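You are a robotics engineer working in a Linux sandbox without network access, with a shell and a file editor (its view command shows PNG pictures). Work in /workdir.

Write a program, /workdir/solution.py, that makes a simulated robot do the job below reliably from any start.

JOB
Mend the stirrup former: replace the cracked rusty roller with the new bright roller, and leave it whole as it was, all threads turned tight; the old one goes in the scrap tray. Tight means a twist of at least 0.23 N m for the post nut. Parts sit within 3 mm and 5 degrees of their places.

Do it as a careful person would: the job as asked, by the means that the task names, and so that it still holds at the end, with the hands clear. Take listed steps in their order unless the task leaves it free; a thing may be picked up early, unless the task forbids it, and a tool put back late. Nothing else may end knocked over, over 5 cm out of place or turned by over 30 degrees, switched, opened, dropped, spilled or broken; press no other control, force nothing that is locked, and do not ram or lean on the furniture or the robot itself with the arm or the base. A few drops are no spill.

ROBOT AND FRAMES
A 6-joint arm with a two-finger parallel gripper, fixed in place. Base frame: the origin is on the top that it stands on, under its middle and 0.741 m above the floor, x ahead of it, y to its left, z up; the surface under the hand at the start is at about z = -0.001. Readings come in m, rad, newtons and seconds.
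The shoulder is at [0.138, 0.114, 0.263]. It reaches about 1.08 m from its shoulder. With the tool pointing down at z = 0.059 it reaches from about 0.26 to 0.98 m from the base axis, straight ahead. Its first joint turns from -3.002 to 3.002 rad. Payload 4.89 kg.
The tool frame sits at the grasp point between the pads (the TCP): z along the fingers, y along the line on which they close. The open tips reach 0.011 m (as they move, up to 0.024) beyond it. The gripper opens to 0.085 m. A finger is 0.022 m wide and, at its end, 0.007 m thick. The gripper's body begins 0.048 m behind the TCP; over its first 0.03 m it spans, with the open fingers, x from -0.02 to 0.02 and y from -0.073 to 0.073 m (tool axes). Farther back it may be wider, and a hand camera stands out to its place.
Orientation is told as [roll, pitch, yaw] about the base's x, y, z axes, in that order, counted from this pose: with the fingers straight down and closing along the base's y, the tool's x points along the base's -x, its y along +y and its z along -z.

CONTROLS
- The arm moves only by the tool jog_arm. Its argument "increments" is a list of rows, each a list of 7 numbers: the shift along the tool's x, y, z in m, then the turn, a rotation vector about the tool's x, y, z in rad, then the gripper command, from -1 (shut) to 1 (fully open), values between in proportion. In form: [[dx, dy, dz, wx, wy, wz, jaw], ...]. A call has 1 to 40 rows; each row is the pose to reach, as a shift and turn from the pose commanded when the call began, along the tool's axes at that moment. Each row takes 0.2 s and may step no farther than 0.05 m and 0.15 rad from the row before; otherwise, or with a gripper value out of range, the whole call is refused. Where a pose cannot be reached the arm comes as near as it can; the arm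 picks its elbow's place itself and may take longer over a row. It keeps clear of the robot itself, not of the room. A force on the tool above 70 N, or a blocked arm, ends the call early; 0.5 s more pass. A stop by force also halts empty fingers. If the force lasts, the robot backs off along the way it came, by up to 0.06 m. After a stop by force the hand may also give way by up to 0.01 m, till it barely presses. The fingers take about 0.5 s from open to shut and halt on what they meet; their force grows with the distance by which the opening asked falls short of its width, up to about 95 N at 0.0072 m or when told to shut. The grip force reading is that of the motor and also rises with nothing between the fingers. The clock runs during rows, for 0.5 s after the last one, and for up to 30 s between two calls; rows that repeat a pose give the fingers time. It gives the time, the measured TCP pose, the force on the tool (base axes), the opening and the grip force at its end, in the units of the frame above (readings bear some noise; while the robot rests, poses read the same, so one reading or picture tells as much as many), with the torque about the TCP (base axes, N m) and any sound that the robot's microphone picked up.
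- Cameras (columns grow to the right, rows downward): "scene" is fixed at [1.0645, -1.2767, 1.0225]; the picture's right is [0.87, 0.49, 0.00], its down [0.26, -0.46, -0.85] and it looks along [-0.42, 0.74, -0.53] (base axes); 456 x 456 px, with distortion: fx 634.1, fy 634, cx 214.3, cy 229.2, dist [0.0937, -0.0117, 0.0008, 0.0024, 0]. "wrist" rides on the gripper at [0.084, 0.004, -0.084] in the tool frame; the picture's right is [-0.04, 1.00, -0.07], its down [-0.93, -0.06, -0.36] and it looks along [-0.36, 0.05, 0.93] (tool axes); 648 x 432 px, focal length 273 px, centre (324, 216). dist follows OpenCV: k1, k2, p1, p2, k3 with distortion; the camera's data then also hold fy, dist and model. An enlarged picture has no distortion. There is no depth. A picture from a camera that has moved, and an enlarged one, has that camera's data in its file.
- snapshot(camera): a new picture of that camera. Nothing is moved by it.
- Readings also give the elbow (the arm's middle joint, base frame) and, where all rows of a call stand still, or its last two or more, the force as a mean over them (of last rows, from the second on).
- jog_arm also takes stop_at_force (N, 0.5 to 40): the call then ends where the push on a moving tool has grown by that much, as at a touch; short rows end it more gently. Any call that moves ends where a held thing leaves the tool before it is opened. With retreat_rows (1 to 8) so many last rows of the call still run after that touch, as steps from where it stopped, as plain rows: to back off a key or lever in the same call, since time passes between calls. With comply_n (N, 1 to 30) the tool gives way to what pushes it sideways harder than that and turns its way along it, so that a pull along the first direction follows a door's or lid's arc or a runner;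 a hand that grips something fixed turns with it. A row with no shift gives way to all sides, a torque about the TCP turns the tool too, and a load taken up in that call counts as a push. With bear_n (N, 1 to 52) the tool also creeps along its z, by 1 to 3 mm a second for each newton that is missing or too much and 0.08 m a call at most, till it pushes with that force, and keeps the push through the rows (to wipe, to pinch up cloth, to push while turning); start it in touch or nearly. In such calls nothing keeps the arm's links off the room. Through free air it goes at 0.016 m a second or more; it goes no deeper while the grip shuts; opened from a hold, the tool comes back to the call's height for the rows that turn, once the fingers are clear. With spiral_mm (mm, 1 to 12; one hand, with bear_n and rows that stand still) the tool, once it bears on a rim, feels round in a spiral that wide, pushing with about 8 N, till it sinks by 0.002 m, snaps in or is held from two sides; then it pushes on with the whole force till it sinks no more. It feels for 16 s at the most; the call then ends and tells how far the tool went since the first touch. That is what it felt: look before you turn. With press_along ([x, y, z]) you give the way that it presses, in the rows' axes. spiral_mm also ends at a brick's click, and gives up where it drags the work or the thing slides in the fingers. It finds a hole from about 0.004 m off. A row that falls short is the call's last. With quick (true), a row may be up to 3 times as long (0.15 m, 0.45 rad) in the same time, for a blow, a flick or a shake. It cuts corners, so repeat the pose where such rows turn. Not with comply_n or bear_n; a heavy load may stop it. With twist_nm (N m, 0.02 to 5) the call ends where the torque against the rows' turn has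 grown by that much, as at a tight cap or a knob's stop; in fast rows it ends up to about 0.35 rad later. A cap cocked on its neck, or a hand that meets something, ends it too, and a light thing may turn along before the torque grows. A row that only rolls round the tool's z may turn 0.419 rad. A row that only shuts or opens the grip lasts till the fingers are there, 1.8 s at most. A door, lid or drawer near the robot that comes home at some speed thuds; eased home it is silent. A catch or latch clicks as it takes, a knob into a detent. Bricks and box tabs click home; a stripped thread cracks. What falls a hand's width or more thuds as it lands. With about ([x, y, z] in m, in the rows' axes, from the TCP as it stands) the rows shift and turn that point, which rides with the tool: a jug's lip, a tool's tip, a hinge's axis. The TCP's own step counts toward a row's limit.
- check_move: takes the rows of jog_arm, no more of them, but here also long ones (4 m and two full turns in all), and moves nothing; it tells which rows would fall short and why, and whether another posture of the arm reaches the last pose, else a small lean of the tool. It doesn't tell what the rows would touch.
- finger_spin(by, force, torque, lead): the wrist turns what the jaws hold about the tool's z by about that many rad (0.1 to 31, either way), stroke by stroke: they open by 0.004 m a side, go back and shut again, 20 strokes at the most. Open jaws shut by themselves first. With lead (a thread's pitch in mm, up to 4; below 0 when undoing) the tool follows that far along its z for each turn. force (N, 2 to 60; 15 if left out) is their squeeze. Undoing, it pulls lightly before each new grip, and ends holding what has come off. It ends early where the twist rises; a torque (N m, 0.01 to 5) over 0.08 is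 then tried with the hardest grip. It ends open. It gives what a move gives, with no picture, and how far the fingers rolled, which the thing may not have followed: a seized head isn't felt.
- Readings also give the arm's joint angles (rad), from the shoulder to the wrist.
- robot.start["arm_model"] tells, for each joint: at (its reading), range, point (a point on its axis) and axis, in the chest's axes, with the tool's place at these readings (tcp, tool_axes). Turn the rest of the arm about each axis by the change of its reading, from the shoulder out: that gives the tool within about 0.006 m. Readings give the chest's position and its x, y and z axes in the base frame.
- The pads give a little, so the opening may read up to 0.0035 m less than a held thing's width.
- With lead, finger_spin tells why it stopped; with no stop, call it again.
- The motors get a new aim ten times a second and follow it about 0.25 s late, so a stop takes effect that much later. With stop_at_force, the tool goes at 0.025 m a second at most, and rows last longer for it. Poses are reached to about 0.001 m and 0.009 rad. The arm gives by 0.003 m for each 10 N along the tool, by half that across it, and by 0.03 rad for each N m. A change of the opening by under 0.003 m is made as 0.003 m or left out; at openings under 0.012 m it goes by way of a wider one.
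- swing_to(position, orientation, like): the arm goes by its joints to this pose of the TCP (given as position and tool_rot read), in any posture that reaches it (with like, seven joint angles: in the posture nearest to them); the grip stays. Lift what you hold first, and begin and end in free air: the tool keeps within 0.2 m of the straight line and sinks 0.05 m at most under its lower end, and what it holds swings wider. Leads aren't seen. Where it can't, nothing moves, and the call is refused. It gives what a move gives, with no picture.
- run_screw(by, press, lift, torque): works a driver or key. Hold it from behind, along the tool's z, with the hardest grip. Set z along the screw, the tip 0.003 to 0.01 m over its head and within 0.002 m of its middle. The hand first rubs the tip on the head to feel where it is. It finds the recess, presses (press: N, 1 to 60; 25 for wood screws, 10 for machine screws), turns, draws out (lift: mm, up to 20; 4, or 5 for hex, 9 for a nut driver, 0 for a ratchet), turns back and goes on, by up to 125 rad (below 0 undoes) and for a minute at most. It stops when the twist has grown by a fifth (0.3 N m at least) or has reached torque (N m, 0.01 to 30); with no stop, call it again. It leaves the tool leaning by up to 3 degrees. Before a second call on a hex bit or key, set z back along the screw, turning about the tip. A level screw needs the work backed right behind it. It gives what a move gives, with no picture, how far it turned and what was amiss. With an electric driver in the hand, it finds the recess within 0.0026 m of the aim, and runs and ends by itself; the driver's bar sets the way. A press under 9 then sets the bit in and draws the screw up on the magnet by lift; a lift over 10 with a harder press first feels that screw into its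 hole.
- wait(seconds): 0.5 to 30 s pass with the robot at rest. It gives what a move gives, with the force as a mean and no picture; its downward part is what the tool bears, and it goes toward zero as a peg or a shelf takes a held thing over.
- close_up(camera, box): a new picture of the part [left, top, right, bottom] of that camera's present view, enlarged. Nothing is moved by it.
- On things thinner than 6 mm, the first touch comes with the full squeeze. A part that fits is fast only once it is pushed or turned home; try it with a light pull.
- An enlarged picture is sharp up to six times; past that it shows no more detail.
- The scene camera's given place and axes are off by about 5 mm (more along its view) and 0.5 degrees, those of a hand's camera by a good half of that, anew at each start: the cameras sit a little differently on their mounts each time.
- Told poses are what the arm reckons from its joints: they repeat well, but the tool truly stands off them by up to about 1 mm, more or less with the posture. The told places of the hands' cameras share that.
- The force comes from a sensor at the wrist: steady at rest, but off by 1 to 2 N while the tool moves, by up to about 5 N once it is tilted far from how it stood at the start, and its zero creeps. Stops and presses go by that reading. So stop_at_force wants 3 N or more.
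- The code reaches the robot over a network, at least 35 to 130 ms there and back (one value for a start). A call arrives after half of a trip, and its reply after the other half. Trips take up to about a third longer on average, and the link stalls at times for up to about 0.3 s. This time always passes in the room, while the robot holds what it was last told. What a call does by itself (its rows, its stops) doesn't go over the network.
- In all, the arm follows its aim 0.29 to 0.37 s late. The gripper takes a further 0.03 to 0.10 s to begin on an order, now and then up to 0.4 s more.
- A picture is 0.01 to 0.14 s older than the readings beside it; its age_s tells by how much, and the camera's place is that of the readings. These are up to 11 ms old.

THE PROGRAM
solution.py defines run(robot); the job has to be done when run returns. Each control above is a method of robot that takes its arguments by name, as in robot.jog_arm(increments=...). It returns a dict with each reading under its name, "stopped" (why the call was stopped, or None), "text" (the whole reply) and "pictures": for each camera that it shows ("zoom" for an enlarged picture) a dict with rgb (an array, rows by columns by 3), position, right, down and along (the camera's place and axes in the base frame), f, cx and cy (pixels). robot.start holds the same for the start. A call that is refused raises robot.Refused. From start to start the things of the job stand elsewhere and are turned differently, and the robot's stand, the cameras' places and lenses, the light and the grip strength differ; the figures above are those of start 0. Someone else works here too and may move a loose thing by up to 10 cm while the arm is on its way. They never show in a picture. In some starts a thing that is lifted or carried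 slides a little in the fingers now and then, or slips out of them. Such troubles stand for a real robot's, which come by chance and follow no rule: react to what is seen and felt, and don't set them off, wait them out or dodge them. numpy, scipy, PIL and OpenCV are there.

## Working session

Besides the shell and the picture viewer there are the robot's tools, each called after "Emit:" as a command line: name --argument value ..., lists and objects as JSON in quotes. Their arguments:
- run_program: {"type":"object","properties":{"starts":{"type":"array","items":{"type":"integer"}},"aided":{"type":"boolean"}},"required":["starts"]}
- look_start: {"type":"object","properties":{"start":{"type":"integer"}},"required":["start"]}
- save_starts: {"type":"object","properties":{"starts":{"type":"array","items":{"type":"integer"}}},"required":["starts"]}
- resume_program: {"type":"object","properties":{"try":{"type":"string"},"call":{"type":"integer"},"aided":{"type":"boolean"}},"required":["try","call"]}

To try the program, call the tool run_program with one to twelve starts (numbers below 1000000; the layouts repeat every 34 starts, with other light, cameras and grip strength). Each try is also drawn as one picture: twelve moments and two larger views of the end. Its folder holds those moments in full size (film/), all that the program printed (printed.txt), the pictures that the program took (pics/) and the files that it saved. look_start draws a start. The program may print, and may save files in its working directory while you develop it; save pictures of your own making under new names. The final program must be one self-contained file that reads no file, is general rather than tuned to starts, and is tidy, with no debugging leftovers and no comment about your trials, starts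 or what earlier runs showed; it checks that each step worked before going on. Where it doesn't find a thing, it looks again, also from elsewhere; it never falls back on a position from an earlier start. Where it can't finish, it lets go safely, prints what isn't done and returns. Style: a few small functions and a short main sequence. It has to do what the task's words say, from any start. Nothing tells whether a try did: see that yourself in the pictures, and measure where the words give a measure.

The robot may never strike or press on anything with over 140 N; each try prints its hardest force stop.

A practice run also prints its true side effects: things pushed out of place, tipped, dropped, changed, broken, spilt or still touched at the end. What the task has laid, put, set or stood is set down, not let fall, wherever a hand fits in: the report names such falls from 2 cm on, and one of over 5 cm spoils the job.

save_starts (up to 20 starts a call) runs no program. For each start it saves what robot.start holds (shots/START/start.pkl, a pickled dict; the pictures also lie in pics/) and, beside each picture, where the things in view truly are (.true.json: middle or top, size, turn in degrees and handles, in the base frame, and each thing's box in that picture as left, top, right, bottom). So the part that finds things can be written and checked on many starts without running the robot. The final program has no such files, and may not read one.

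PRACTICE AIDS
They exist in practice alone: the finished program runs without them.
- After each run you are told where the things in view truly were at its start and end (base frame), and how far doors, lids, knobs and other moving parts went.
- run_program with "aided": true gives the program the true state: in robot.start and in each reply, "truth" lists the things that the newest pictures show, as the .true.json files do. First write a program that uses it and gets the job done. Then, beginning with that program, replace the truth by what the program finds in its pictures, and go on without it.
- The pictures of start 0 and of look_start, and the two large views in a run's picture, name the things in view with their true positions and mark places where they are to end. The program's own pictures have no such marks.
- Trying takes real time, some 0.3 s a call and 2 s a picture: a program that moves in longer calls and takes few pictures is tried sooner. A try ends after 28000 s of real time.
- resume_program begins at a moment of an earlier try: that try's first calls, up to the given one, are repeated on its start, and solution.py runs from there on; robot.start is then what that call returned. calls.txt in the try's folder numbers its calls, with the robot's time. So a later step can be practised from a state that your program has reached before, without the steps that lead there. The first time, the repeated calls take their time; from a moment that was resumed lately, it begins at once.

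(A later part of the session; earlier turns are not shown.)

```bash
cd /workdir && sed -n 240,440p dev/main.py
```

```text
            amounts = mean + random.standard_normal((150, 6)) @ np.linalg.cholesky(spread).T
            scores = sum(view.match(edges, *poses(amounts), blur * (blur > 0.6)) for view, blur in zip(views, blurs))
            best = amounts[np.argsort(-scores)[:20]]
            spread = 0.35 * spread + 0.65 * (best - mean).T @ (best - mean) / len(best)
            mean = best.mean(0)
    places, turned = poses(mean[None])
    return places[0], turned[0], min(view.match(edges, places, turned)[0] for view in views)


class Thing:
    """Something on the bench: its shape, the ways it may lie, its colour and, once seen, its pose."""

    def __init__(self, name, edges, stances, warmth=(-1, 1), width=0.0):
        self.name, self.edges, self.stances, self.warmth, self.width = name, edges, stances, warmth, width
        self.radius, self.half = flat_size(edges).max(), edges[:, 2].max()
        self.place, self.axes = None, np.eye(3)

    def points(self):
        return self.place + self.edges[:, :3] @ self.axes.T

    def glimpse(self, view, middles, half):
        """The best pose about one of these middles in a picture, as place and axes; None if it is not there."""
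        cell = np.clip(self.radius / 12, 0.0008, 0.003)
        guesses = [guess for middle in middles for guess in propose(view, self.edges, self.stances, middle, half, cell)]
        poses = sorted((fit([view], self.edges, *guess, cell) for guess in guesses), key=lambda pose: -pose[2])
        for place, axes, score in poses:
            face = np.c_[circle(0.74 * self.radius), np.full(36, np.copysign(self.half, axes[2, 2]))]
            if score > SEEN and self.warmth[0] < view.warmth(place + face @ axes.T) < self.warmth[1]:
                return place, axes
        return None


def redness(view):
    """A map of the reachable bench by how red it looks, and its points."""
    image, inside, points = view.from_above(np.zeros(3), 0.8, 0.005)
    red, green, blue = np.moveaxis(image + 8.0, -1, 0)
    scores = cv2.GaussianBlur(np.log(np.maximum(red / np.maximum(green, blue), 1)) ** 2 * inside, (0, 0), 14)
    return np.where((np.abs(flat_size(points) - 0.53) < 0.25) & (points[..., 0] > 0), scores, -1), points


def solve_mount(views, places):
    """The correction of the hand camera under which all views see one thing in the same place."""
    def errors(guess):
        rows = [guess[:3] / 0.003, guess[3:6] / 0.005]
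        for view, place in zip(views, places):
            seen, meant = view.local(place), View(view.picture, guess[:6]).local(guess[6:])
            rows.append((seen - meant * [seen[2] / meant[2], seen[2] / meant[2], 1]) / [0.0001, 0.0001, 0.002])
        return np.concatenate(rows)

    solved = least_squares(errors, np.r_[np.zeros(6), places[-1]], x_scale=0.001).x
    return solved[:6], solved[6:]


# ---------------------------------------------------------------- moving

def tool_axes(yaw, pitch):
    return turn(yaw) @ turn(pitch, Y) @ DOWN


def tip_reach(opening):
    """How far the fingertips stand beyond the TCP at this opening."""
    return np.sqrt(0.0575 ** 2 - (opening / 2 - 0.0055) ** 2) - 0.033


def easy_yaw(place):
    """The yaw at which the last joint is in the middle of its range."""
    return heading(place) - np.arcsin(0.168 / max(flat_size(place), 0.2))


def clearance(points, tips, yaw, opening):
    """The least gap between the points and a hand whose fingertips stand about tips."""
    x, y, up = ((points - tips) @ turn(yaw)).T
    gaps = np.maximum(np.abs(x) - np.interp(up, [0.03, 0.055], [0.011, 0.02]),
                      np.abs(y) - opening / 2 - np.interp(up, [0, 0.02, 0.055], [0.007, 0.013, 0.045]))
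    return gaps[up > 0].min(initial=1.0)


class Hand:
    """The gripper with its camera. A pose is a place, a yaw and a pitch in the base frame."""

    def __init__(self, robot):
        self.robot, self.opening, self.load, self.mount = robot, 0.085, None, np.zeros(6)
        self.note(robot.start)
        self.first = View(robot.start["pictures"]["wrist"]), self.at, self.axes

    def note(self, reply, aim=None):
        """Take in a reply, keeping to the pose aimed at if it was reached. Tells why the call stopped."""
        joints, angles, reason = reply["joint angles"], reply["tool_rot"], reply["stopped"] or ""
        self.at, self.width = np.array(reply["position"]), reply["width"]
        self.axes = Rotation.from_euler("xyz", angles).as_matrix() @ DOWN
        yaw = joints[0] - joints[-1]
        self.pose = np.r_[self.at, yaw + wrap(angles[2] - yaw), angles[1]]
        if aim is not None and not reason and np.linalg.norm(aim[:3] - self.at) < 0.002:
            self.pose = 0.8 * aim + 0.2 * self.pose
        if self.load and ("left the tool" in reason or self.width < self.load.width - 0.005):
            lost, self.load = self.load, None
            lost.place = np.r_[self.at[:2], lost.place[2]]
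            raise Setback(f"the {lost.name} slipped out of the fingers")
        return reason

    def follow(self, poses, **options):
        """Go through the poses, a row each. Tells why it stopped early, if it did."""
        jaw = float(np.clip(self.opening / 0.0425 - 1, -1, 1))
        for first in range(0, len(poses), 40):
            part, axes = poses[first:first + 40], tool_axes(*self.pose[3:])
            rows = [np.r_[(pose[:3] - self.pose[:3]) @ axes,
                          Rotation.from_matrix(axes.T @ tool_axes(*pose[3:])).as_rotvec(), jaw].tolist() for pose in part]
            reason = self.note(self.robot.jog_arm(increments=rows, **options), part[-1])
            if reason:
                return reason
        return ""

    def line(self, place, yaw, pitch, step):
        """Poses on the straight way to this one; without a yaw the present one is kept."""
        easy = easy_yaw(place)
        yaw = self.pose[3] if yaw is None else easy + np.clip(wrap(yaw - easy), -WRIST_RANGE, WRIST_RANGE)
        way = np.r_[place, yaw, pitch] - self.pose
        count = int(max(np.linalg.norm(way[:3]) / step, np.linalg.norm(way[3:]) / 0.135)) + 1
        return [self.pose + way * (k + 1) / count for k in range(count)]

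    def move(self, place, yaw=None, pitch=0.0, step=0.04):
        reason = self.follow(self.line(place, yaw, pitch, step))
        if reason:
            raise Setback(f"the arm was stopped: {reason}")

    def feel(self, place, step=0.001, force=5):
        """Creep toward a place; true if something was touched on the way."""
        return bool(self.follow(self.line(place, None, self.pose[4], step), stop_at_force=force))

    def grip(self, opening):
        self.opening = opening
        self.follow([self.pose])

    def look(self, point, half):
        """A picture from the hand, enlarged to what lies within half of the point."""
        view, at, axes = self.first
        point, size = at + axes @ ((point - self.at) @ self.axes), np.array(view.rgb.shape[1::-1])
        reach = size * np.clip(half / view.pixel_size(point) / size[1], 1 / 12, 1 / 2)
        middle = np.clip(view.project(point), reach, size - reach)
        reply = self.robot.close_up(camera="wrist", box=np.r_[middle - reach, middle + reach].astype(int).tolist())
        return View(reply["pictures"]["zoom"], self.mount)


# ---------------------------------------------------------------- the job

class Job:
    """The things on the bench and the steps that handle them."""

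    def __init__(self, robot):
        self.robot, self.hand, self.bumps = robot, Hand(robot), np.zeros((0, 3))
        steel, round_stances = (-1, 0.19), [np.eye(3), *LEANING]
        self.former = Thing("former", FORMER, swivels(72))
        self.tray = Thing("scrap tray", TRAY, swivels(36, np.pi), steel)
        self.spanner = Thing("spanner", SPANNER, swivels(72) + swivels(72, axes=turn(np.pi, X)), width=0.019)
        self.old = Thing("rusty roller", ROLLER, round_stances, (0.17, 1), 0.046)
        self.new = Thing("bright roller", ROLLER, round_stances, steel, 0.046)
        self.collar = Thing("collar", COLLAR, round_stances, (0.25, 1), 0.036)
        self.nut = Thing("nut", NUT, swivels(6, np.pi / 3) + LEANING, (-1, 0.3), 0.017)
        self.post, self.front = np.zeros(3), 0.0      # the post's foot; the yaw that puts the camera at the front

    def bench(self, x, y, z=0.0):
        """A point given along, across and above the former, from the post's foot."""
        return self.post + turn(self.front - np.pi / 2) @ [x, y, z]

    def over(self, place, height):
        return np.r_[place[:2], self.post[2] + height]

    def travel(self, place, height=LOW, yaw=None, pitch=0.0):
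        """Go straight up, across and straight down to a height over a place."""
        hand, goal = self.hand, self.over(place, height)
        level = max(hand.pose[2], goal[2], self.post[2] + LOW)
        if level > hand.pose[2] + 0.003:
            hand.move(np.r_[hand.pose[:2], level], None, hand.pose[4], 0.012 if hand.load else 0.03)
        hand.move(np.r_[goal[:2], level], yaw, pitch, 0.03 if hand.load else 0.045)
        if level > goal[2] + 0.001:
            hand.move(goal, None, pitch)

    def hover(self, place, height):
        """Go to look at a place, from as nearly above it as the arm reaches."""
        self.travel(place * np.clip(flat_size(place), 0.29, 0.88) / flat_size(place), height, self.front)

    def obstacles(self, but=None):
        things = self.former, self.tray, self.spanner, self.old, self.new, self.collar, self.nut
        return np.vstack([self.bumps, *[thing.points() for thing in things if thing is not but and thing.place is not None]])

    def persist(self, step, *arguments, tries=5):
        """Do a step, and after a setback get clear and do it again."""
        for left in reversed(range(tries)):
            try:
                return step(*arguments)
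            except Setback as setback:
                print(f"Setback: {setback}.")
                if not left:
                    raise
                self.get_clear()

    def get_clear(self):
        if not self.hand.load and self.hand.opening == 0:
            self.hand.grip(self.hand.width + 0.014)
        self.travel(self.hand.pose, max(LOW, self.hand.pose[2] - self.post[2]))
```

```bash
cd /workdir && cat runs/014_start8/log.txt | cut -c1-260 | head -230
```

```text
> find_former
1 jog_arm 1 rows [0.0, 0.0, -0.0174, 0.0, 0.0, 0.0, 1.0] -> t 0.9 p [0.5031, -0.104, 0.3302] r [0.0, 0.0, 0.003] F [0.5, 0.3, -0.4] T [-0.08, 0.09, 0.01] w 0.0853 g 0.0 
2 jog_arm 1 rows [-0.0, 0.0001, 0.0, 0.0, -0.0016, 0.0, 1.0] -> t 1.9 p [0.5031, -0.104, 0.33] r [0.0, 0.002, 0.003] F [0.2, 0.3, 0.1] T [-0.08, 0.05, 0.01] w 0.0853 g 0.1 
3 snapshot {'camera': 'scene'} None
4 jog_arm 6 rows [0.1381, -0.0008, 0.0001, -0.0001, -0.0004, 0.7413, 1.0] -> t 4.1 p [0.3651, -0.1054, 0.3294] r [0.004, 0.0, -0.738] F [0.5, 0.5, 0.4] T [-0.09, 0.08, -0.01] w 0.0853 g 0.1 
5 close_up {'camera': 'wrist', 'box': [0, 0, 648, 432]} None
  FORMER [0.62 0.25 0.62] [345.55 -73.71  -2.26]
> calibrate
6 jog_arm 1 rows [0.0355, 0.0101, 0.0, 0.0, 0.0, -0.0326, 1.0] -> t 5.9 p [0.3458, -0.0736, 0.3295] r [0.0, -0.002, -0.705] F [0.6, -0.3, 0.1] T [0.03, 0.1, 0.01] w 0.0853 g 0.0 
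7 jog_arm 3 rows [0.0001, -0.0, 0.1121, -0.0, 0.0004, 0.0, 1.0] -> t 7.2 p [0.3454, -0.0736, 0.218] r [0.002, 0.003, -0.705] F [0.2, 0.5, 0.3] T [-0.1, 0.05, 0.02] w 0.0853 g 0.1 
8 close_up {'camera': 'wrist', 'box': [259, 116, 400, 210]} None
9 jog_arm 15 rows [-0.0, 0.0, -0.0, -0.0006, -0.0004, 2.0002, 1.0] -> t 11.1 p [0.3454, -0.0738, 0.2175] r [-0.001, -0.002, -2.706] F [0.4, 0.7, 0.7] T [-0.1, 0.06, 0.02] w 0.0853 g 0.0 
10 jog_arm 3 rows [0.0001, -0.0, 0.085, 0.0, 0.0004, -0.0, 1.0] -> t 12.4 p [0.3457, -0.0738, 0.1328] r [-0.002, -0.002, -2.702] F [0.6, 0.3, 0.9] T [-0.08, 0.08, 0.03] w 0.0853 g 0.1 
11 close_up {'camera': 'wrist', 'box': [229, 142, 430, 276]} None
12 jog_arm 15 rows [-0.0, -0.0, 0.0, -0.0004, 0.0003, -1.9993, 1.0] -> t 16.4 p [0.3458, -0.0737, 0.1326] r [0.002, 0.002, -0.705] F [0.0, 0.2, 0.6] T [-0.05, 0.0, 0.03] w 0.0853 g 0.1 
13 close_up {'camera': 'wrist', 'box': [218, 141, 419, 275]} None
14 jog_arm 15 rows [0.0, -0.0, -0.0, 0.0004, -0.0003, -1.9999, 1.0] -> t 20.3 p [0.3459, -0.0735, 0.1332] r [0.0, 0.0, 1.292] F [0.4, 0.3, 0.2] T [-0.07, 0.06, 0.02] w 0.0853 g 0.1 
15 close_up {'camera': 'wrist', 'box': [228, 140, 429, 274]} None
> gauge_height [-0.04  0.48 -0.88]
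16 jog_arm 5 rows [0.002, 0.003, 0.0, 0.0, 0.0, 0.5717, -0.3882] -> t 22.4 p [0.3423, -0.075, 0.1331] r [-0.001, 0.0, 0.719] F [0.5, 0.7, 0.2] T [-0.13, 0.1, 0.02] w 0.026 g 0.0 
17 jog_arm 1 rows [-0.0, 0.0, 0.0256, 0.0, 0.0, 0.0, -0.3882] -> t 23.4 p [0.3424, -0.0744, 0.1071] r [0.0, 0.002, 0.721] F [0.4, 0.2, 0.6] T [-0.07, 0.06, 0.03] w 0.026 g 0.0 
18 jog_arm 38 rows [0.0001, -0.0, 0.038, 0.0, 0.0, 0.0, -0.3882] 5 -> t 28.6 p [0.3421, -0.0747, 0.0869] r [0.0, 0.0, 0.721] F [0.3, 0.3, 1.5] T [-0.05, 0.04, 0.01] w 0.026 g 0.0 stopped in row 23: the force on the tool changed by as much as was asked; the com
  CAL [-1.9  -1.8  -0.83 -1.59  3.13  1.15] err [-0.8   1.24  0.09] tilt 0.0 (true 0) post [342.2  -74.76  -2.81]
> survey
> search scrap tray
19 jog_arm 9 rows [0.0, 0.0, -0.2403, 0.0, 0.0, 0.0, -0.3882] -> t 31.1 p [0.3417, -0.0744, 0.3274] r [-0.001, 0.0, 0.721] F [0.5, 0.4, 0.1] T [-0.07, 0.07, 0.02] w 0.026 g 0.2 
20 jog_arm 5 rows [0.0297, -0.2202, 0.0, 0.0, 0.0, -0.0009, -0.3882] -> t 32.9 p [0.4654, -0.2602, 0.327] r [0.002, 0.0, 0.721] F [0.0, 0.4, 0.4] T [-0.09, 0.01, 0.03] w 0.026 g 0.0 
21 close_up {'camera': 'wrist', 'box': [121, 0, 541, 279]} None
  GLIMPSE scrap tray half 0.1 [0.65 0.48 0.41] err [ 2.46  2.51 -4.89] tilt 9.5 (true 0) warm -0.06 0.3s
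22 jog_arm 6 rows [0.0016, -0.2592, -0.0, 0.0, 0.0, -0.0002, -0.3882] -> t 35.1 p [0.6357, -0.4555, 0.3269] r [0.002, 0.002, 0.721] F [0.1, 0.4, 0.3] T [-0.1, 0.01, 0.03] w 0.026 g 0.0 
23 close_up {'camera': 'wrist', 'box': [317, 39, 587, 219]} None
  GLIMPSE scrap tray half 0.025 [0.61 0.57 0.53] err [ -0.97   6.58 -10.14] tilt 1.1 (true 0) warm -0.01 0.2s
24 jog_arm 1 rows [0.0, 0.0, -0.0239, 0.0, 0.0, 0.0, -0.3882] -> t 36.4 p [0.6354, -0.4548, 0.3515] r [-0.002, 0.0, 0.721] F [0.4, 0.3, -0.3] T [-0.03, 0.05, 0.01] w 0.026 g 0.1 
25 jog_arm 4 rows [0.0001, 0.1638, 0.0001, 0.0, -0.0003, -0.0003, -0.3882] -> t 37.9 p [0.5264, -0.3324, 0.351] r [-0.005, 0.0, 0.721] F [0.5, 0.0, 0.5] T [-0.01, 0.09, 0.02] w 0.026 g 0.0 
26 close_up {'camera': 'wrist', 'box': [221, 46, 442, 193]} None
  EXAMINE scrap tray True score 0.56 err [ 0.28  4.13 -1.54] tilt 1.7 (true 0)
27 jog_arm 3 rows [0.0006, -0.0955, 0.0, 0.0, 0.0, -0.0002, -0.3882] -> t 39.5 p [0.5901, -0.4046, 0.3503] r [0.002, 0.002, 0.721] F [-0.1, 0.6, 0.3] T [-0.13, 0.02, 0.01] w 0.026 g 0.1 
28 jog_arm 5 rows [-0.0, 0.0001, 0.1617, -0.0, -0.0004, -0.0, -0.3882] -> t 41.2 p [0.59, -0.404, 0.1896] r [0.0, 0.0, 0.721] F [0.0, 0.5, 0.7] T [-0.09, 0.02, 0.03] w 0.026 g 0.0 
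29 close_up {'camera': 'wrist', 'box': [236, 29, 631, 293]} None
  GLIMPSE scrap tray half 0.025 [0.59 0.42 0.36] err [ 1.07  4.65 -4.36] tilt 0.9 (true 0) warm -0.12 0.2s
30 jog_arm 3 rows [-0.0008, 0.0926, 0.0, 0.0, 0.0, -0.0003, -0.3882] -> t 42.9 p [0.5292, -0.3338, 0.1894] r [-0.004, 0.0, 0.721] F [0.7, -0.1, 0.4] T [0.01, 0.1, 0.02] w 0.026 g 0.1 
31 jog_arm 1 rows [0.0001, -0.0001, 0.0263, 0.0, 0.0, 0.0, -0.3882] -> t 43.8 p [0.5293, -0.3345, 0.1636] r [0.0, 0.0, 0.721] F [0.4, 0.4, 0.5] T [-0.07, 0.06, 0.0] w 0.026 g 0.0 
32 close_up {'camera': 'wrist', 'box': [144, 41, 516, 289]} None
  EXAMINE scrap tray True score 0.54 err [ 1.05  4.12 -1.91] tilt 0.8 (true 0)
> search bright roller
33 jog_arm 6 rows [0.0, 0.0, -0.1641, 0.0, 0.0, 0.0, -0.3882] -> t 46.0 p [0.5286, -0.3339, 0.3273] r [-0.002, 0.0, 0.721] F [0.1, 0.3, -0.2] T [-0.06, 0.04, 0.02] w 0.026 g 0.1 
34 jog_arm 3 rows [-0.0012, 0.0982, 0.0, 0.0, 0.0, -0.0005, -0.3882] -> t 47.3 p [0.4644, -0.2603, 0.3266] r [-0.003, 0.0, 0.721] F [0.4, 0.0, 0.4] T [0.01, 0.09, 0.02] w 0.026 g 0.0 
35 close_up {'camera': 'wrist', 'box': [194, 30, 469, 214]} None
  GLIMPSE bright roller half 0.1 [0.65 0.65 0.64 0.64 0.63] err [ 0.15  4.09 -6.61] tilt 8.6 (true 0) warm -0.03 1.5s
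36 jog_arm 4 rows [0.0623, -0.1358, -0.0001, 0.0, 0.0, -0.0002, -0.3882] -> t 50.4 p [0.5083, -0.404, 0.3274] r [0.002, 0.0, 0.721] F [0.4, 0.4, -0.1] T [-0.09, 0.09, 0.02] w 0.026 g 0.0 
37 close_up {'camera': 'wrist', 'box': [391, 89, 512, 169]} None
  GLIMPSE bright roller half 0.025 [0.63 0.62 0.44] err [0.04 0.89 1.47] tilt 0.4 (true 0) warm 0.02 0.4s
38 jog_arm 4 rows [0.0021, 0.1564, 0.0, 0.0, 0.0, -0.0002, -0.3882] -> t 52.5 p [0.4034, -0.2872, 0.3267] r [-0.005, 0.0, 0.721] F [0.8, 0.3, 0.2] T [-0.04, 0.14, 0.04] w 0.026 g 0.0 
39 jog_arm 1 rows [0.0, 0.0001, 0.0199, 0.0, 0.0, 0.0, -0.3882] -> t 53.4 p [0.4027, -0.2874, 0.3068] r [0.0, 0.0, 0.721] F [0.3, 0.0, 0.6] T [-0.02, 0.05, 0.02] w 0.026 g 0.0 
40 close_up {'camera': 'wrist', 'box': [277, 92, 385, 164]} None
  EXAMINE bright roller True score 0.57 err [-0.18  1.99 -0.17] tilt 0.5 (true 0)
41 jog_arm 3 rows [-0.0007, -0.0917, 0.0, 0.0, 0.0, -0.0003, -0.3882] -> t 55.1 p [0.4647, -0.3556, 0.3067] r [0.001, 0.0, 0.721] F [-0.2, 0.6, -0.1] T [-0.11, -0.04, 0.01] w 0.026 g 0.1 
42 jog_arm 3 rows [0.0001, 0.0001, 0.1178, 0.0, 0.0, 0.0, -0.3882] -> t 56.5 p [0.4646, -0.3551, 0.1893] r [0.0, 0.0, 0.721] F [0.5, 0.2, 0.9] T [-0.06, 0.1, 0.02] w 0.026 g 0.0 
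43 close_up {'camera': 'wrist', 'box': [345, 101, 523, 220]} None
  GLIMPSE bright roller half 0.025 [0.61 0.41 0.27] err [0.1  1.13 0.56] tilt 0.3 (true 0) warm -0.04 0.4s
44 jog_arm 3 rows [0.0005, 0.0919, 0.0, 0.0, 0.0, -0.0003, -0.3882] -> t 58.4 p [0.4026, -0.2867, 0.1892] r [-0.003, 0.0, 0.721] F [0.6, 0.3, 0.0] T [-0.03, 0.09, 0.02] w 0.026 g 0.1 
45 jog_arm 2 rows [-0.0001, -0.0001, 0.07, 0.0, 0.0, 0.0, -0.3882] -> t 59.5 p [0.4029, -0.2869, 0.119] r [0.0, 0.0, 0.721] F [0.5, 0.3, 0.6] T [-0.08, 0.09, 0.03] w 0.026 g 0.1 
46 close_up {'camera': 'wrist', 'box': [246, 133, 412, 244]} None
  EXAMINE bright roller True score 0.59 err [ 0.09  1.49 -0.05] tilt 0.3 (true 0)
47 jog_arm 7 rows [0.0, 0.0, -0.208, 0.0, 0.0, 0.0, -0.3882] -> t 61.9 p [0.4028, -0.287, 0.3273] r [-0.002, 0.0, 0.721] F [0.8, 0.5, -0.2] T [-0.11, 0.1, 0.01] w 0.026 g 0.2 
48 jog_arm 4 rows [0.0555, 0.1494, 0.0, 0.0, 0.0, -0.0005, -0.3882] -> t 63.5 p [0.2626, -0.2121, 0.3267] r [-0.005, -0.002, 0.721] F [0.4, 0.4, 0.2] T [-0.06, 0.1, 0.02] w 0.026 g 0.1 
49 close_up {'camera': 'wrist', 'box': [0, 0, 648, 432]} None
> park nut
50 jog_arm 4 rows [-0.1501, -0.0426, 0.0001, -0.0, 0.0004, -0.0002, -0.3882] -> t 65.1 p [0.403, -0.1443, 0.3272] r [0.0, 0.005, 0.721] F [0.3, 0.2, -0.1] T [-0.06, 0.05, 0.0] w 0.026 g 0.2 
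51 jog_arm 4 rows [-0.0002, -0.0001, 0.1379, 0.0, -0.001, -0.0, -0.3882] -> t 66.7 p [0.4036, -0.1443, 0.1897] r [0.0, 0.0, 0.721] F [0.2, 0.2, 0.5] T [-0.06, 0.03, 0.01] w 0.026 g 0.0 
52 close_up {'camera': 'wrist', 'box': [374, 131, 537, 239]} None
  GLIMPSE nut half 0.025 [0.68 0.51 0.49] err [-0.93 -0.33  2.77] tilt 0.7 (true 0) warm -0.05 0.2s
53 jog_arm 3 rows [0.0012, 0.0916, 0.0, 0.0, 0.0, -0.0003, -0.3882] -> t 68.3 p [0.3416, -0.0764, 0.1892] r [-0.004, 0.0, 0.721] F [0.5, 0.4, 0.1] T [-0.07, 0.07, 0.01] w 0.026 g 0.0 
54 jog_arm 2 rows [-0.0001, -0.0001, 0.0701, 0.0, 0.0, 0.0, -0.3882] -> t 69.4 p [0.3415, -0.0767, 0.1193] r [0.0, 0.001, 0.721] F [0.6, 0.3, 0.7] T [-0.06, 0.1, 0.0] w 0.026 g 0.0 
55 close_up {'camera': 'wrist', 'box': [257, 185, 399, 280]} None
  EXAMINE nut True score 0.65 err [-0.9   0.9   0.94] tilt 0.3 (true 0)
> unscrew
> straddle nut
56 jog_arm 1 rows [-0.001, 0.0009, -0.0, -0.0, -0.0002, 0.0033, -0.2706] -> t 70.6 p [0.3424, -0.0756, 0.1192] r [-0.002, 0.0, 0.723] F [0.1, 0.1, 0.4] T [-0.04, 0.02, 0.01] w 0.0309 g 0.1 
57 jog_arm 3 rows [-0.0, 0.0001, 0.0138, 0.0, 0.0, 0.0, -0.2706] 5 -> t 71.9 p [0.3425, -0.0747, 0.1054] r [-0.002, 0.0, 0.723] F [0.0, 0.4, 0.8] T [-0.07, 0.01, 0.03] w 0.0309 g 0.1 
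58 jog_arm 9 rows [0.0001, -0.0, 0.016, 0.0, 0.0, 0.0, -0.2706] 5 -> t 74.5 p [0.3421, -0.0747, 0.0898] r [-0.002, 0.0, 0.723] F [0.3, 0.3, 0.7] T [-0.06, 0.06, 0.03] w 0.0309 g 0.0 
59 finger_spin -31 25 1.5 -1.5 -> t 137.1 p [0.3429, -0.0761, 0.0926] r [-0.004, -0.009, 1.862] F [0.4, 0.4, 0.4] T [-0.11, 0.09, 0.01] w 0.0265 g 0.1 
     | fingers rolled: -13.788
     | strokes: 5
60 finger_spin -31 25 1.5 -1.5 -> t 148.7 p [0.3425, -0.0764, 0.0963] r [0.014, 0.012, -1.144] F [0.4, 0.7, 0.9] T [-0.01, 0.13, -0.06] w 0.0071 g 29.7 the force on the tool passed its limit at 70 N (the readings are from after the stop); the commanded pose is
     | stops so far: 1, the hardest at 70 N
     | fingers rolled: -0.14
     | strokes: 1
> search spanner
61 jog_arm 8 rows [0.0028, 0.0, -0.2309, 0.0, 0.0, 0.0, -0.2706] -> t 151.0 p [0.3393, -0.0768, 0.3276] r [0.014, 0.01, -1.144] F [0.4, 0.1, -0.1] T [-0.04, 0.06, 0.02] w 0.0313 g 0.1 
     | stops so far: 1, the hardest at 70 N
62 jog_arm 14 rows [-0.2186, 0.0388, -0.0018, 0.0093, -0.0069, -1.8659, -0.2706] -> t 154.5 p [0.4658, -0.2604, 0.3267] r [-0.002, -0.012, 0.724] F [0.1, 0.7, 0.1] T [-0.14, 0.01, 0.01] w 0.0313 g 0.0 
     | stops so far: 1, the hardest at 70 N
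63 close_up {'camera': 'wrist', 'box': [77, 0, 587, 339]} None
  GLIMPSE spanner half 0.1 [0.37 0.34 0.28] err [-153.22  -96.04   69.43] tilt 6.2 (true 2) warm 0.01 0.7s
64 jog_arm 5 rows [0.0698, -0.2104, -0.0003, 0.0, 0.0024, 0.0004, -0.2706] -> t 157.1 p [0.5521, -0.4642, 0.3262] r [0.0, -0.012, 0.723] F [0.1, 0.7, 0.1] T [-0.14, 0.04, 0.04] w 0.0313 g 0.1 
     | stops so far: 1, the hardest at 70 N
65 close_up {'camera': 'wrist', 'box': [210, 0, 648, 291]} None
  GLIMPSE spanner half 0.025 [0.29 0.22 0.15] none 0.6s
  EXAMINE spanner False score 0.22 err [-153.22  -96.04   69.43] tilt 0.0 (true 2)
66 jog_arm 8 rows [0.0578, 0.323, -0.0003, 0.0, 0.0024, 0.0002, -0.2706] -> t 160.1 p [0.2956, -0.26, 0.3253] r [-0.007, -0.014, 0.723] F [0.1, 0.4, 0.4] T [-0.07, 0.04, 0.02] w 0.0313 g 0.0 
     | stops so far: 1, the hardest at 70 N
67 close_up {'camera': 'wrist', 'box': [77, 0, 589, 341]} None
  GLIMPSE spanner half 0.1 [0.33 0.26 0.23] err [-261.26   10.23   50.96] tilt 21.0 (true 2) warm 0.13 0.7s
68 jog_arm 4 rows [-0.0469, -0.1717, -0.0002, 0.0, 0.0028, 0.0002, -0.2706] -> t 162.4 p [0.4444, -0.3581, 0.3263] r [0.0, -0.011, 0.723] F [-0.1, 0.6, -0.1] T [-0.11, 0.02, 0.03] w 0.0313 g 0.1 
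     | stops so far: 1, the hardest at 70 N
69 close_up {'camera': 'wrist', 'box': [231, 0, 648, 278]} None
  GLIMPSE spanner half 0.025 [0.35 0.35 0.2 ] err [-247.29   -5.1    71.2 ] tilt 15.1 (true 2) warm 0.09 0.5s
70 jog_arm 2 rows [-0.0001, 0.0, -0.0435, 0.0, 0.0, 0.0, -0.2706] -> t 164.2 p [0.4443, -0.3582, 0.3697] r [-0.002, -0.005, 0.723] F [0.4, 0.6, -0.3] T [-0.1, 0.06, 0.0] w 0.0313 g 0.0 
     | stops so far: 1, the hardest at 70 N
71 jog_arm 4 rows [-0.0004, 0.138, -0.0002, 0.0, 0.0028, 0.0004, -0.2706] -> t 165.7 p [0.3527, -0.2539, 0.3695] r [-0.005, -0.005, 0.722] F [0.6, 0.1, 0.4] T [-0.05, 0.1, 0.02] w 0.0313 g 0.1 
     | stops so far: 1, the hardest at 70 N
72 close_up {'camera': 'wrist', 'box': [155, 11, 509, 247]} None
  EXAMINE spanner False score 0.13 err [-261.26   10.23   50.96] tilt 0.0 (true 2)
73 jog_arm 5 rows [0.032, -0.206, -0.0, 0.0, 0.001, 0.0, -0.2706] -> t 167.7 p [0.4653, -0.4302, 0.3697] r [0.002, -0.004, 0.723] F [0.2, 0.8, 0.1] T [-0.13, 0.04, 0.01] w 0.0313 g 0.0 
     | stops so far: 1, the hardest at 70 N
74 jog_arm 2 rows [0.0, 0.0001, 0.043, -0.0, 0.0008, -0.0, -0.2706] -> t 168.8 p [0.4652, -0.4298, 0.327] r [0.0, -0.005, 0.723] F [0.3, 0.5, 0.9] T [-0.12, 0.03, 0.01] w 0.0313 g 0.1 
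     | stops so far: 1, the hardest at 70 N
75 close_up {'camera': 'wrist', 'box': [77, 0, 585, 338]} None
  GLIMPSE spanner half 0.1 [0.36 0.33 0.2 ] err [-149.52  -71.09  -38.29] tilt 8.9 (true 2) warm 0.11 0.7s
76 jog_arm 3 rows [-0.0618, -0.0667, 0.0, 0.0, 0.001, 0.0004, -0.2706] -> t 170.9 p [0.5563, -0.4392, 0.3274] r [0.002, -0.002, 0.723] F [0.2, 0.6, 0.0] T [-0.13, 0.05, 0.0] w 0.0313 g 0.0 
     | stops so far: 1, the hardest at 70 N
77 close_up {'camera': 'wrist', 'box': [276, 11, 613, 236]} None
  GLIMPSE spanner half 0.025 [0.3  0.27 0.27] none 0.6s
  EXAMINE spanner False score 0.27 err [-149.52  -71.09  -38.29] tilt 0.0 (true 2)
78 jog_arm 5 rows [-0.178, 0.0821, 0.0001, 0.0, 0.0004, 0.0002, -0.2706] -> t 173.3 p [0.6355, -0.2595, 0.3277] r [-0.002, -0.002, 0.723] F [0.0, 0.6, 0.3] T [-0.09, 0.0, 0.01] w 0.0313 g 0.1 
     | stops so far: 1, the hardest at 70 N
79 close_up {'camera': 'wrist', 'box': [78, 0, 585, 338]} None
  GLIMPSE spanner half 0.1 [0.38 0.29 0.25] err [ -2.73  29.81 -59.14] tilt 8.7 (true 2) warm 0.12 0.7s
80 jog_arm 3 rows [0.0013, -0.1032, -0.0, 0.0, 0.0004, 0.0002, -0.2706] -> t 175.4 p [0.7022, -0.3385, 0.3276] r [0.002, -0.003, 0.723] F [0.2, 0.7, 0.4] T [-0.13, 0.04, 0.02] w 0.0313 g 0.1 
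     | stops so far: 1, the hardest at 70 N
81 close_up {'camera': 'wrist', 'box': [278, 13, 600, 228]} None
  GLIMPSE spanner half 0.025 [0.32 0.24 0.23] err [  7.51  11.45 -48.76] tilt 13.9 (true 2) warm 0.10 0.6s
82 jog_arm 2 rows [-0.0, 0.0, -0.0432, 0.0, 0.0, 0.0, -0.2706] -> t 177.2 p [0.702, -0.3381, 0.3712] r [-0.002, -0.003, 0.722] F [0.6, 0.5, -0.6] T [-0.12, 0.1, -0.01] w 0.0313 g 0.1 
     | stops so far: 1, the hardest at 70 N
83 jog_arm 4 rows [0.0043, 0.138, 0.0001, 0.0, 0.0011, 0.0002, -0.2706] -> t 178.7 p [0.608, -0.2376, 0.3705] r [-0.005, 0.0, 0.723] F [0.5, 0.2, 0.5] T [-0.06, 0.07, 0.01] w 0.0313 g 0.0 
     | stops so far: 1, the hardest at 70 N
84 close_up {'camera': 'wrist', 'box': [196, 21, 469, 203]} None
  EXAMINE spanner False score 0.22 err [ -2.73  29.81 -59.14] tilt 0.0 (true 2)
85 jog_arm 5 rows [0.0095, 0.2053, 0.0, 0.0, 0.0, 0.0002, -0.2706] -> t 180.7 p [0.4651, -0.0893, 0.3697] r [-0.005, 0.002, 0.723] F [0.5, 0.6, 0.2] T [-0.12, 0.1, 0.02] w 0.0313 g 0.1 
     | stops so far: 1, the hardest at 70 N
86 jog_arm 2 rows [0.0, -0.0001, 0.0432, 0.0, -0.0004, -0.0, -0.2706] -> t 181.8 p [0.4657, -0.0898, 0.3267] r [-0.002, 0.002, 0.722] F [0.4, 0.4, 0.7] T [-0.09, 0.09, 0.01] w 0.0313 g 0.0 
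     | stops so far: 1, the hardest at 70 N
87 close_up {'camera': 'wrist', 'box': [78, 0, 585, 338]} None
  GLIMPSE spanner half 0.1 [0.3  0.29 0.27] none 0.7s
88 jog_arm 9 rows [0.3524, -0.1427, 0.0, -0.0, -0.0004, 0.0002, -0.2706] -> t 185.2 p [0.2942, -0.4298, 0.3275] r [0.0, -0.004, 0.722] F [0.5, 1.0, 0.1] T [-0.18, 0.07, 0.02] w 0.0313 g 0.0 
     | stops so far: 1, the hardest at 70 N
89 close_up {'camera': 'wrist', 'box': [77, 0, 584, 337]} None
  GLIMPSE spanner half 0.1 [0.22 0.2  0.2 ] none 0.7s
90 jog_arm 8 rows [-0.2553, -0.2248, 0.0002, 0.0, 0.0008, 0.0, -0.2706] -> t 188.4 p [0.6354, -0.4299, 0.3268] r [0.0, 0.002, 0.722] F [0.1, 0.5, 0.3] T [-0.11, 0.05, 0.01] w 0.0313 g 0.0 
     | stops so far: 1, the hardest at 70 N
91 close_up {'camera': 'wrist', 'box': [78, 0, 585, 338]} None
  GLIMPSE spanner half 0.1 [0.24 0.24 0.21] none 0.7s
92 jog_arm 11 rows [0.0305, 0.4799, -0.0, -0.0, -0.0004, 0.0, -0.2706] -> t 192.1 p [0.2957, -0.0896, 0.3257] r [-0.007, 0.0, 0.723] F [0.4, 0.7, 0.0] T [-0.13, 0.08, -0.01] w 0.0313 g 0.1 
     | stops so far: 1, the hardest at 70 N
93 close_up {'camera': 'wrist', 'box': [78, 0, 587, 339]} None
  GLIMPSE spanner half 0.1 [0.32 0.29 0.29] err [-278.26  247.07  -17.69] tilt 21.8 (true 2) warm 0.12 0.7s
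94 jog_arm 4 rows [-0.0783, -0.1103, -0.0003, 0.0, 0.0, 0.0002, -0.2706] -> t 194.4 p [0.4274, -0.1208, 0.327] r [0.0, 0.004, 0.723] F [-0.1, 0.5, 0.1] T [-0.12, 0.01, 0.0] w 0.0313 g 0.1 
     | stops so far: 1, the hardest at 70 N
95 close_up {'camera': 'wrist', 'box': [274, 11, 625, 245]} None
  GLIMPSE spanner half 0.025 [0.33 0.22 0.16] err [-292.87  242.75   17.85] tilt 0.5 (true 2) warm 0.10 0.5s
96 jog_arm 2 rows [0.0, 0.0, -0.0434, 0.0, 0.0, 0.0, -0.2706] -> t 196.2 p [0.4269, -0.1207, 0.3708] r [-0.003, 0.002, 0.722] F [0.1, 0.8, -0.3] T [-0.12, 0.0, 0.01] w 0.0313 g 0.0 
     | stops so far: 1, the hardest at 70 N
97 jog_arm 4 rows [0.0139, 0.165, 0.0001, -0.0, -0.001, 0.0002, -0.2706] -> t 197.9 p [0.3075, -0.0055, 0.3699] r [-0.003, 0.002, 0.722] F [0.6, -0.1, -0.1] T [-0.04, 0.08, 0.0] w 0.0313 g 0.1 
     | stops so far: 1, the hardest at 70 N
98 close_up {'camera': 'wrist', 'box': [175, 16, 488, 225]} None
  EXAMINE spanner False score 0.24 err [-278.26  247.07  -17.69] tilt 0.0 (true 2)
99 jog_arm 8 rows [-0.1905, -0.2793, -0.0001, -0.0, -0.0004, 0.0, -0.2706] -> t 200.4 p [0.6358, -0.0897, 0.3702] r [0.0, 0.004, 0.723] F [0.1, 0.4, 0.0] T [-0.1, 0.02, 0.01] w 0.0313 g 0.0 
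     | stops so far: 1, the hardest at 70 N
100 jog_arm 2 rows [0.0001, 0.0001, 0.0432, -0.0, -0.0008, 0.0, -0.2706] -> t 201.6 p [0.635, -0.0898, 0.3273] r [-0.002, 0.002, 0.723] F [0.3, 0.6, 0.6] T [-0.12, 0.06, -0.01] w 0.0313 g 0.0 
     | stops so far: 1, the hardest at 70 N
101 close_up {'camera': 'wrist', 'box': [78, 0, 585, 337]} None
  GLIMPSE spanner half 0.1 [0.29 0.26 0.23] none 0.7s
102 jog_arm 12 rows [0.4955, 0.2079, 0.0002, -0.0, -0.0004, 0.0004, -0.2706] -> t 205.4 p [0.126, -0.2601, 0.3257] r [-0.005, -0.005, 0.723] F [0.6, 0.6, 0.2] T [-0.11, 0.11, 0.01] w 0.0313 g 0.0 
     | stops so far: 1, the hardest at 70 N
103 close_up {'camera': 'wrist', 'box': [78, 0, 588, 339]} None
  GLIMPSE spanner half 0.1 [0.28 0.26 0.2 ] none 0.7s
104 jog_arm 11 rows [-0.4802, 0.0319, 0.0002, 0.0, 0.001, 0.0002, -0.2706] -> t 209.2 p [0.4647, 0.0803, 0.3269] r [-0.004, 0.007, 0.723] F [-0.1, 0.2, 0.2] T [-0.07, -0.02, -0.01] w 0.0313 g 0.0 
     | stops so far: 1, the hardest at 70 N
105 close_up {'camera': 'wrist', 'box': [79, 0, 584, 337]} None
  GLIMPSE spanner half 0.1 [0.28 0.25 0.25] none 0.7s
106 jog_arm 14 rows [0.5922, -0.158, 0.0008, -0.0, -0.0014, 0.0002, -0.2706] -> t 214.4 p [0.1248, -0.4291, 0.3256] r [-0.002, 0.0, 0.723] F [0.7, 1.0, 0.1] T [-0.19, 0.09, 0.01] w 0.0313 g 0.0 
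     | stops so far: 1, the hardest at 70 N
107 close_up {'camera': 'wrist', 'box': [76, 0, 585, 339]} None
  GLIMPSE spanner half 0.1 [0.3  0.29 0.24] err [-389.97 -277.35  -30.2 ] tilt 10.4 (true 2) warm 0.04 0.7s
108 jog_arm 7 rows [-0.0002, -0.2875, -0.0003, 0.0, 0.0, 0.0002, -0.2706] -> t 218.2 p [0.3139, -0.6457, 0.3266] r [-0.002, 0.0, 0.723] F [0.2, 0.7, 0.2] T [-0.13, 0.03, -0.01] w 0.0313 g 0.0 
     | stops so far: 1, the hardest at 70 N
109 close_up {'camera': 'wrist', 'box': [275, 12, 618, 241]} None
  GLIMPSE spanner half 0.025 [0.25 0.23 0.21] none 0.6s
  EXAMINE spanner False score 0.21 err [-389.97 -277.35  -30.2 ] tilt 0.0 (true 2)
110 jog_arm 17 rows [-0.4647, 0.5576, -0.0001, 0.0, 0.0, 0.0002, -0.2706] -> t 223.9 p [0.2971, 0.0804, 0.3269] r [-0.002, 0.001, 0.723] F [0.2, 0.3, 0.2] T [-0.07, 0.04, 0.01] w 0.0313 g 0.1 
     | stops so far: 1, the hardest at 70 N
111 close_up {'camera': 'wrist', 'box': [78, 0, 586, 338]} None
  GLIMPSE spanner half 0.1 [0.29 0.29 0.26] none 0.7s
112 jog_arm 8 rows [-0.2533, -0.2237, -0.0005, -0.0, -0.001, 0.0011, -0.2706] -> t 227.9 p [0.6337, 0.0793, 0.329] r [-0.003, 0.001, 0.723] F [0.2, 0.4, 0.2] T [-0.09, 0.04, 0.02] w 0.0313 g 0.1 
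     | stops so far: 1, the hardest at 70 N
113 close_up {'camera': 'wrist', 'box': [80, 0, 583, 335]} None
  GLIMPSE spanner half 0.1 [0.3 0.3 0.3] err [ 58.28 359.14   7.81] tilt 15.3 (true 2) warm 0.04 0.6s
114 jog_arm 4 rows [-0.039, -0.1518, -0.0, -0.0, -0.001, 0.0011, -0.2706] -> t 231.0 p [0.7627, -0.0088, 0.3291] r [-0.005, -0.003, 0.714] F [0.0, 0.4, 0.0] T [-0.08, -0.01, 0.01] w 0.0313 g 0.0 
     | stops so far: 1, the hardest at 70 N
115 jog_arm 1 rows [-0.0001, -0.0001, 0.0018, -0.0, 0.0006, 0.0, -0.2706] -> t 232.9 p [0.7638, -0.0097, 0.3269] r [-0.005, -0.003, 0.714] F [0.1, 0.4, 0.4] T [-0.09, 0.02, 0.02] w 0.0313 g 0.2 
     | stops so far: 1, the hardest at 70 N
116 close_up {'camera': 'wrist', 'box': [272, 6, 646, 256]} None
  GLIMPSE spanner half 0.025 [0.19 0.17 0.16] none 0.5s
  EXAMINE spanner False score 0.17 err [ 58.28 359.14   7.81] tilt 0.0 (true 2)
PRINT Setback: the spanner was not found.
117 jog_arm 1 rows [0.0, 0.0, 0.0, 0.0, 0.0006, 0.0, -0.2706] -> t 234.4 p [0.7638, -0.0097, 0.327] r [-0.005, -0.003, 0.714] F [-0.1, 0.4, 0.1] T [-0.11, -0.01, 0.01] w 0.0313 g 0.0 
     | stops so far: 1, the hardest at 70 N
> search spanner
118 jog_arm 9 rows [0.3897, 0.0076, -0.0003, -0.0, 0.0006, -0.0039, -0.2706] -> t 236.9 p [0.4641, -0.26, 0.3264] r [-0.002, -0.009, 0.722] F [0.9, 0.8, 0.3] T [-0.15, 0.15, 0.0] w 0.0313 g 0.1 
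     | stops so far: 1, the hardest at 70 N
119 close_up {'camera': 'wrist', 'box': [77, 0, 586, 339]} None
  GLIMPSE spanner half 0.1 [0.33 0.32 0.27] err [-144.06  -86.84    2.98] tilt 6.0 (true 2) warm 0.02 0.6s
120 jog_arm 5 rows [0.0566, -0.2098, -0.0003, 0.0, 0.0018, 0.0, -0.2706] -> t 239.4 p [0.5604, -0.4558, 0.3263] r [0.002, -0.005, 0.723] F [0.0, 0.6, 0.2] T [-0.13, 0.03, 0.0] w 0.0313 g 0.1 
     | stops so far: 1, the hardest at 70 N
121 close_up {'camera': 'wrist', 'box': [270, 8, 639, 254]} None
  GLIMPSE spanner half 0.025 [0.31 0.3  0.27] err [-134.77 -105.24    9.93] tilt 13.2 (true 2) warm 0.08 0.5s
122 jog_arm 2 rows [-0.0, 0.0, -0.0435, 0.0, 0.0, 0.0, -0.2706] -> t 241.1 p [0.5603, -0.4551, 0.3705] r [-0.002, -0.005, 0.723] F [0.8, 0.3, -0.2] T [-0.08, 0.12, 0.05] w 0.0313 g 0.0 
     | stops so far: 1, the hardest at 70 N
123 jog_arm 4 rows [0.0048, 0.1386, -0.0, 0.0, 0.0018, 0.0004, -0.2706] -> t 242.6 p [0.465, -0.3536, 0.3695] r [-0.004, 0.0, 0.722] F [0.6, 0.5, 0.4] T [-0.09, 0.07, 0.03] w 0.0313 g 0.1 
     | stops so far: 1, the hardest at 70 N
124 close_up {'camera': 'wrist', 'box': [177, 17, 485, 222]} None
  EXAMINE spanner False score 0.19 err [-144.06  -86.84    2.98] tilt 0.0 (true 2)
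125 jog_arm 5 rows [0.0656, 0.1834, 0.0, 0.0, 0.0, 0.0, -0.2706] -> t 244.6 p [0.295, -0.259, 0.3689] r [-0.004, -0.002, 0.722] F [1.1, 0.2, 0.5] T [-0.07, 0.16, -0.01] w 0.0313 g 0.1 
     | stops so far: 1, the hardest at 70 N
126 jog_arm 2 rows [0.0001, -0.0001, 0.0429, 0.0, 0.0004, -0.0, -0.2706] -> t 245.7 p [0.2951, -0.2601, 0.3269] r [0.0, 0.0, 0.722] F [0.3, 0.3, 0.8] T [-0.07, 0.06, 0.02] w 0.0313 g 0.0 
     | stops so far: 1, the hardest at 70 N
127 close_up {'camera': 'wrist', 'box': [78, 0, 585, 338]} None
  GLIMPSE spanner half 0.1 [0.32 0.24 0.23] err [-258.38   11.81   42.37] tilt 23.5 (true 2) warm 0.13 0.6s
128 jog_arm 4 rows [-0.0502, -0.1725, -0.0001, 0.0, 0.0, 0.0, -0.2706] -> t 248.0 p [0.4468, -0.3563, 0.3265] r [0.004, 0.002, 0.722] F [-0.1, 0.4, 0.9] T [-0.09, -0.01, 0.02] w 0.0313 g 0.1 
```

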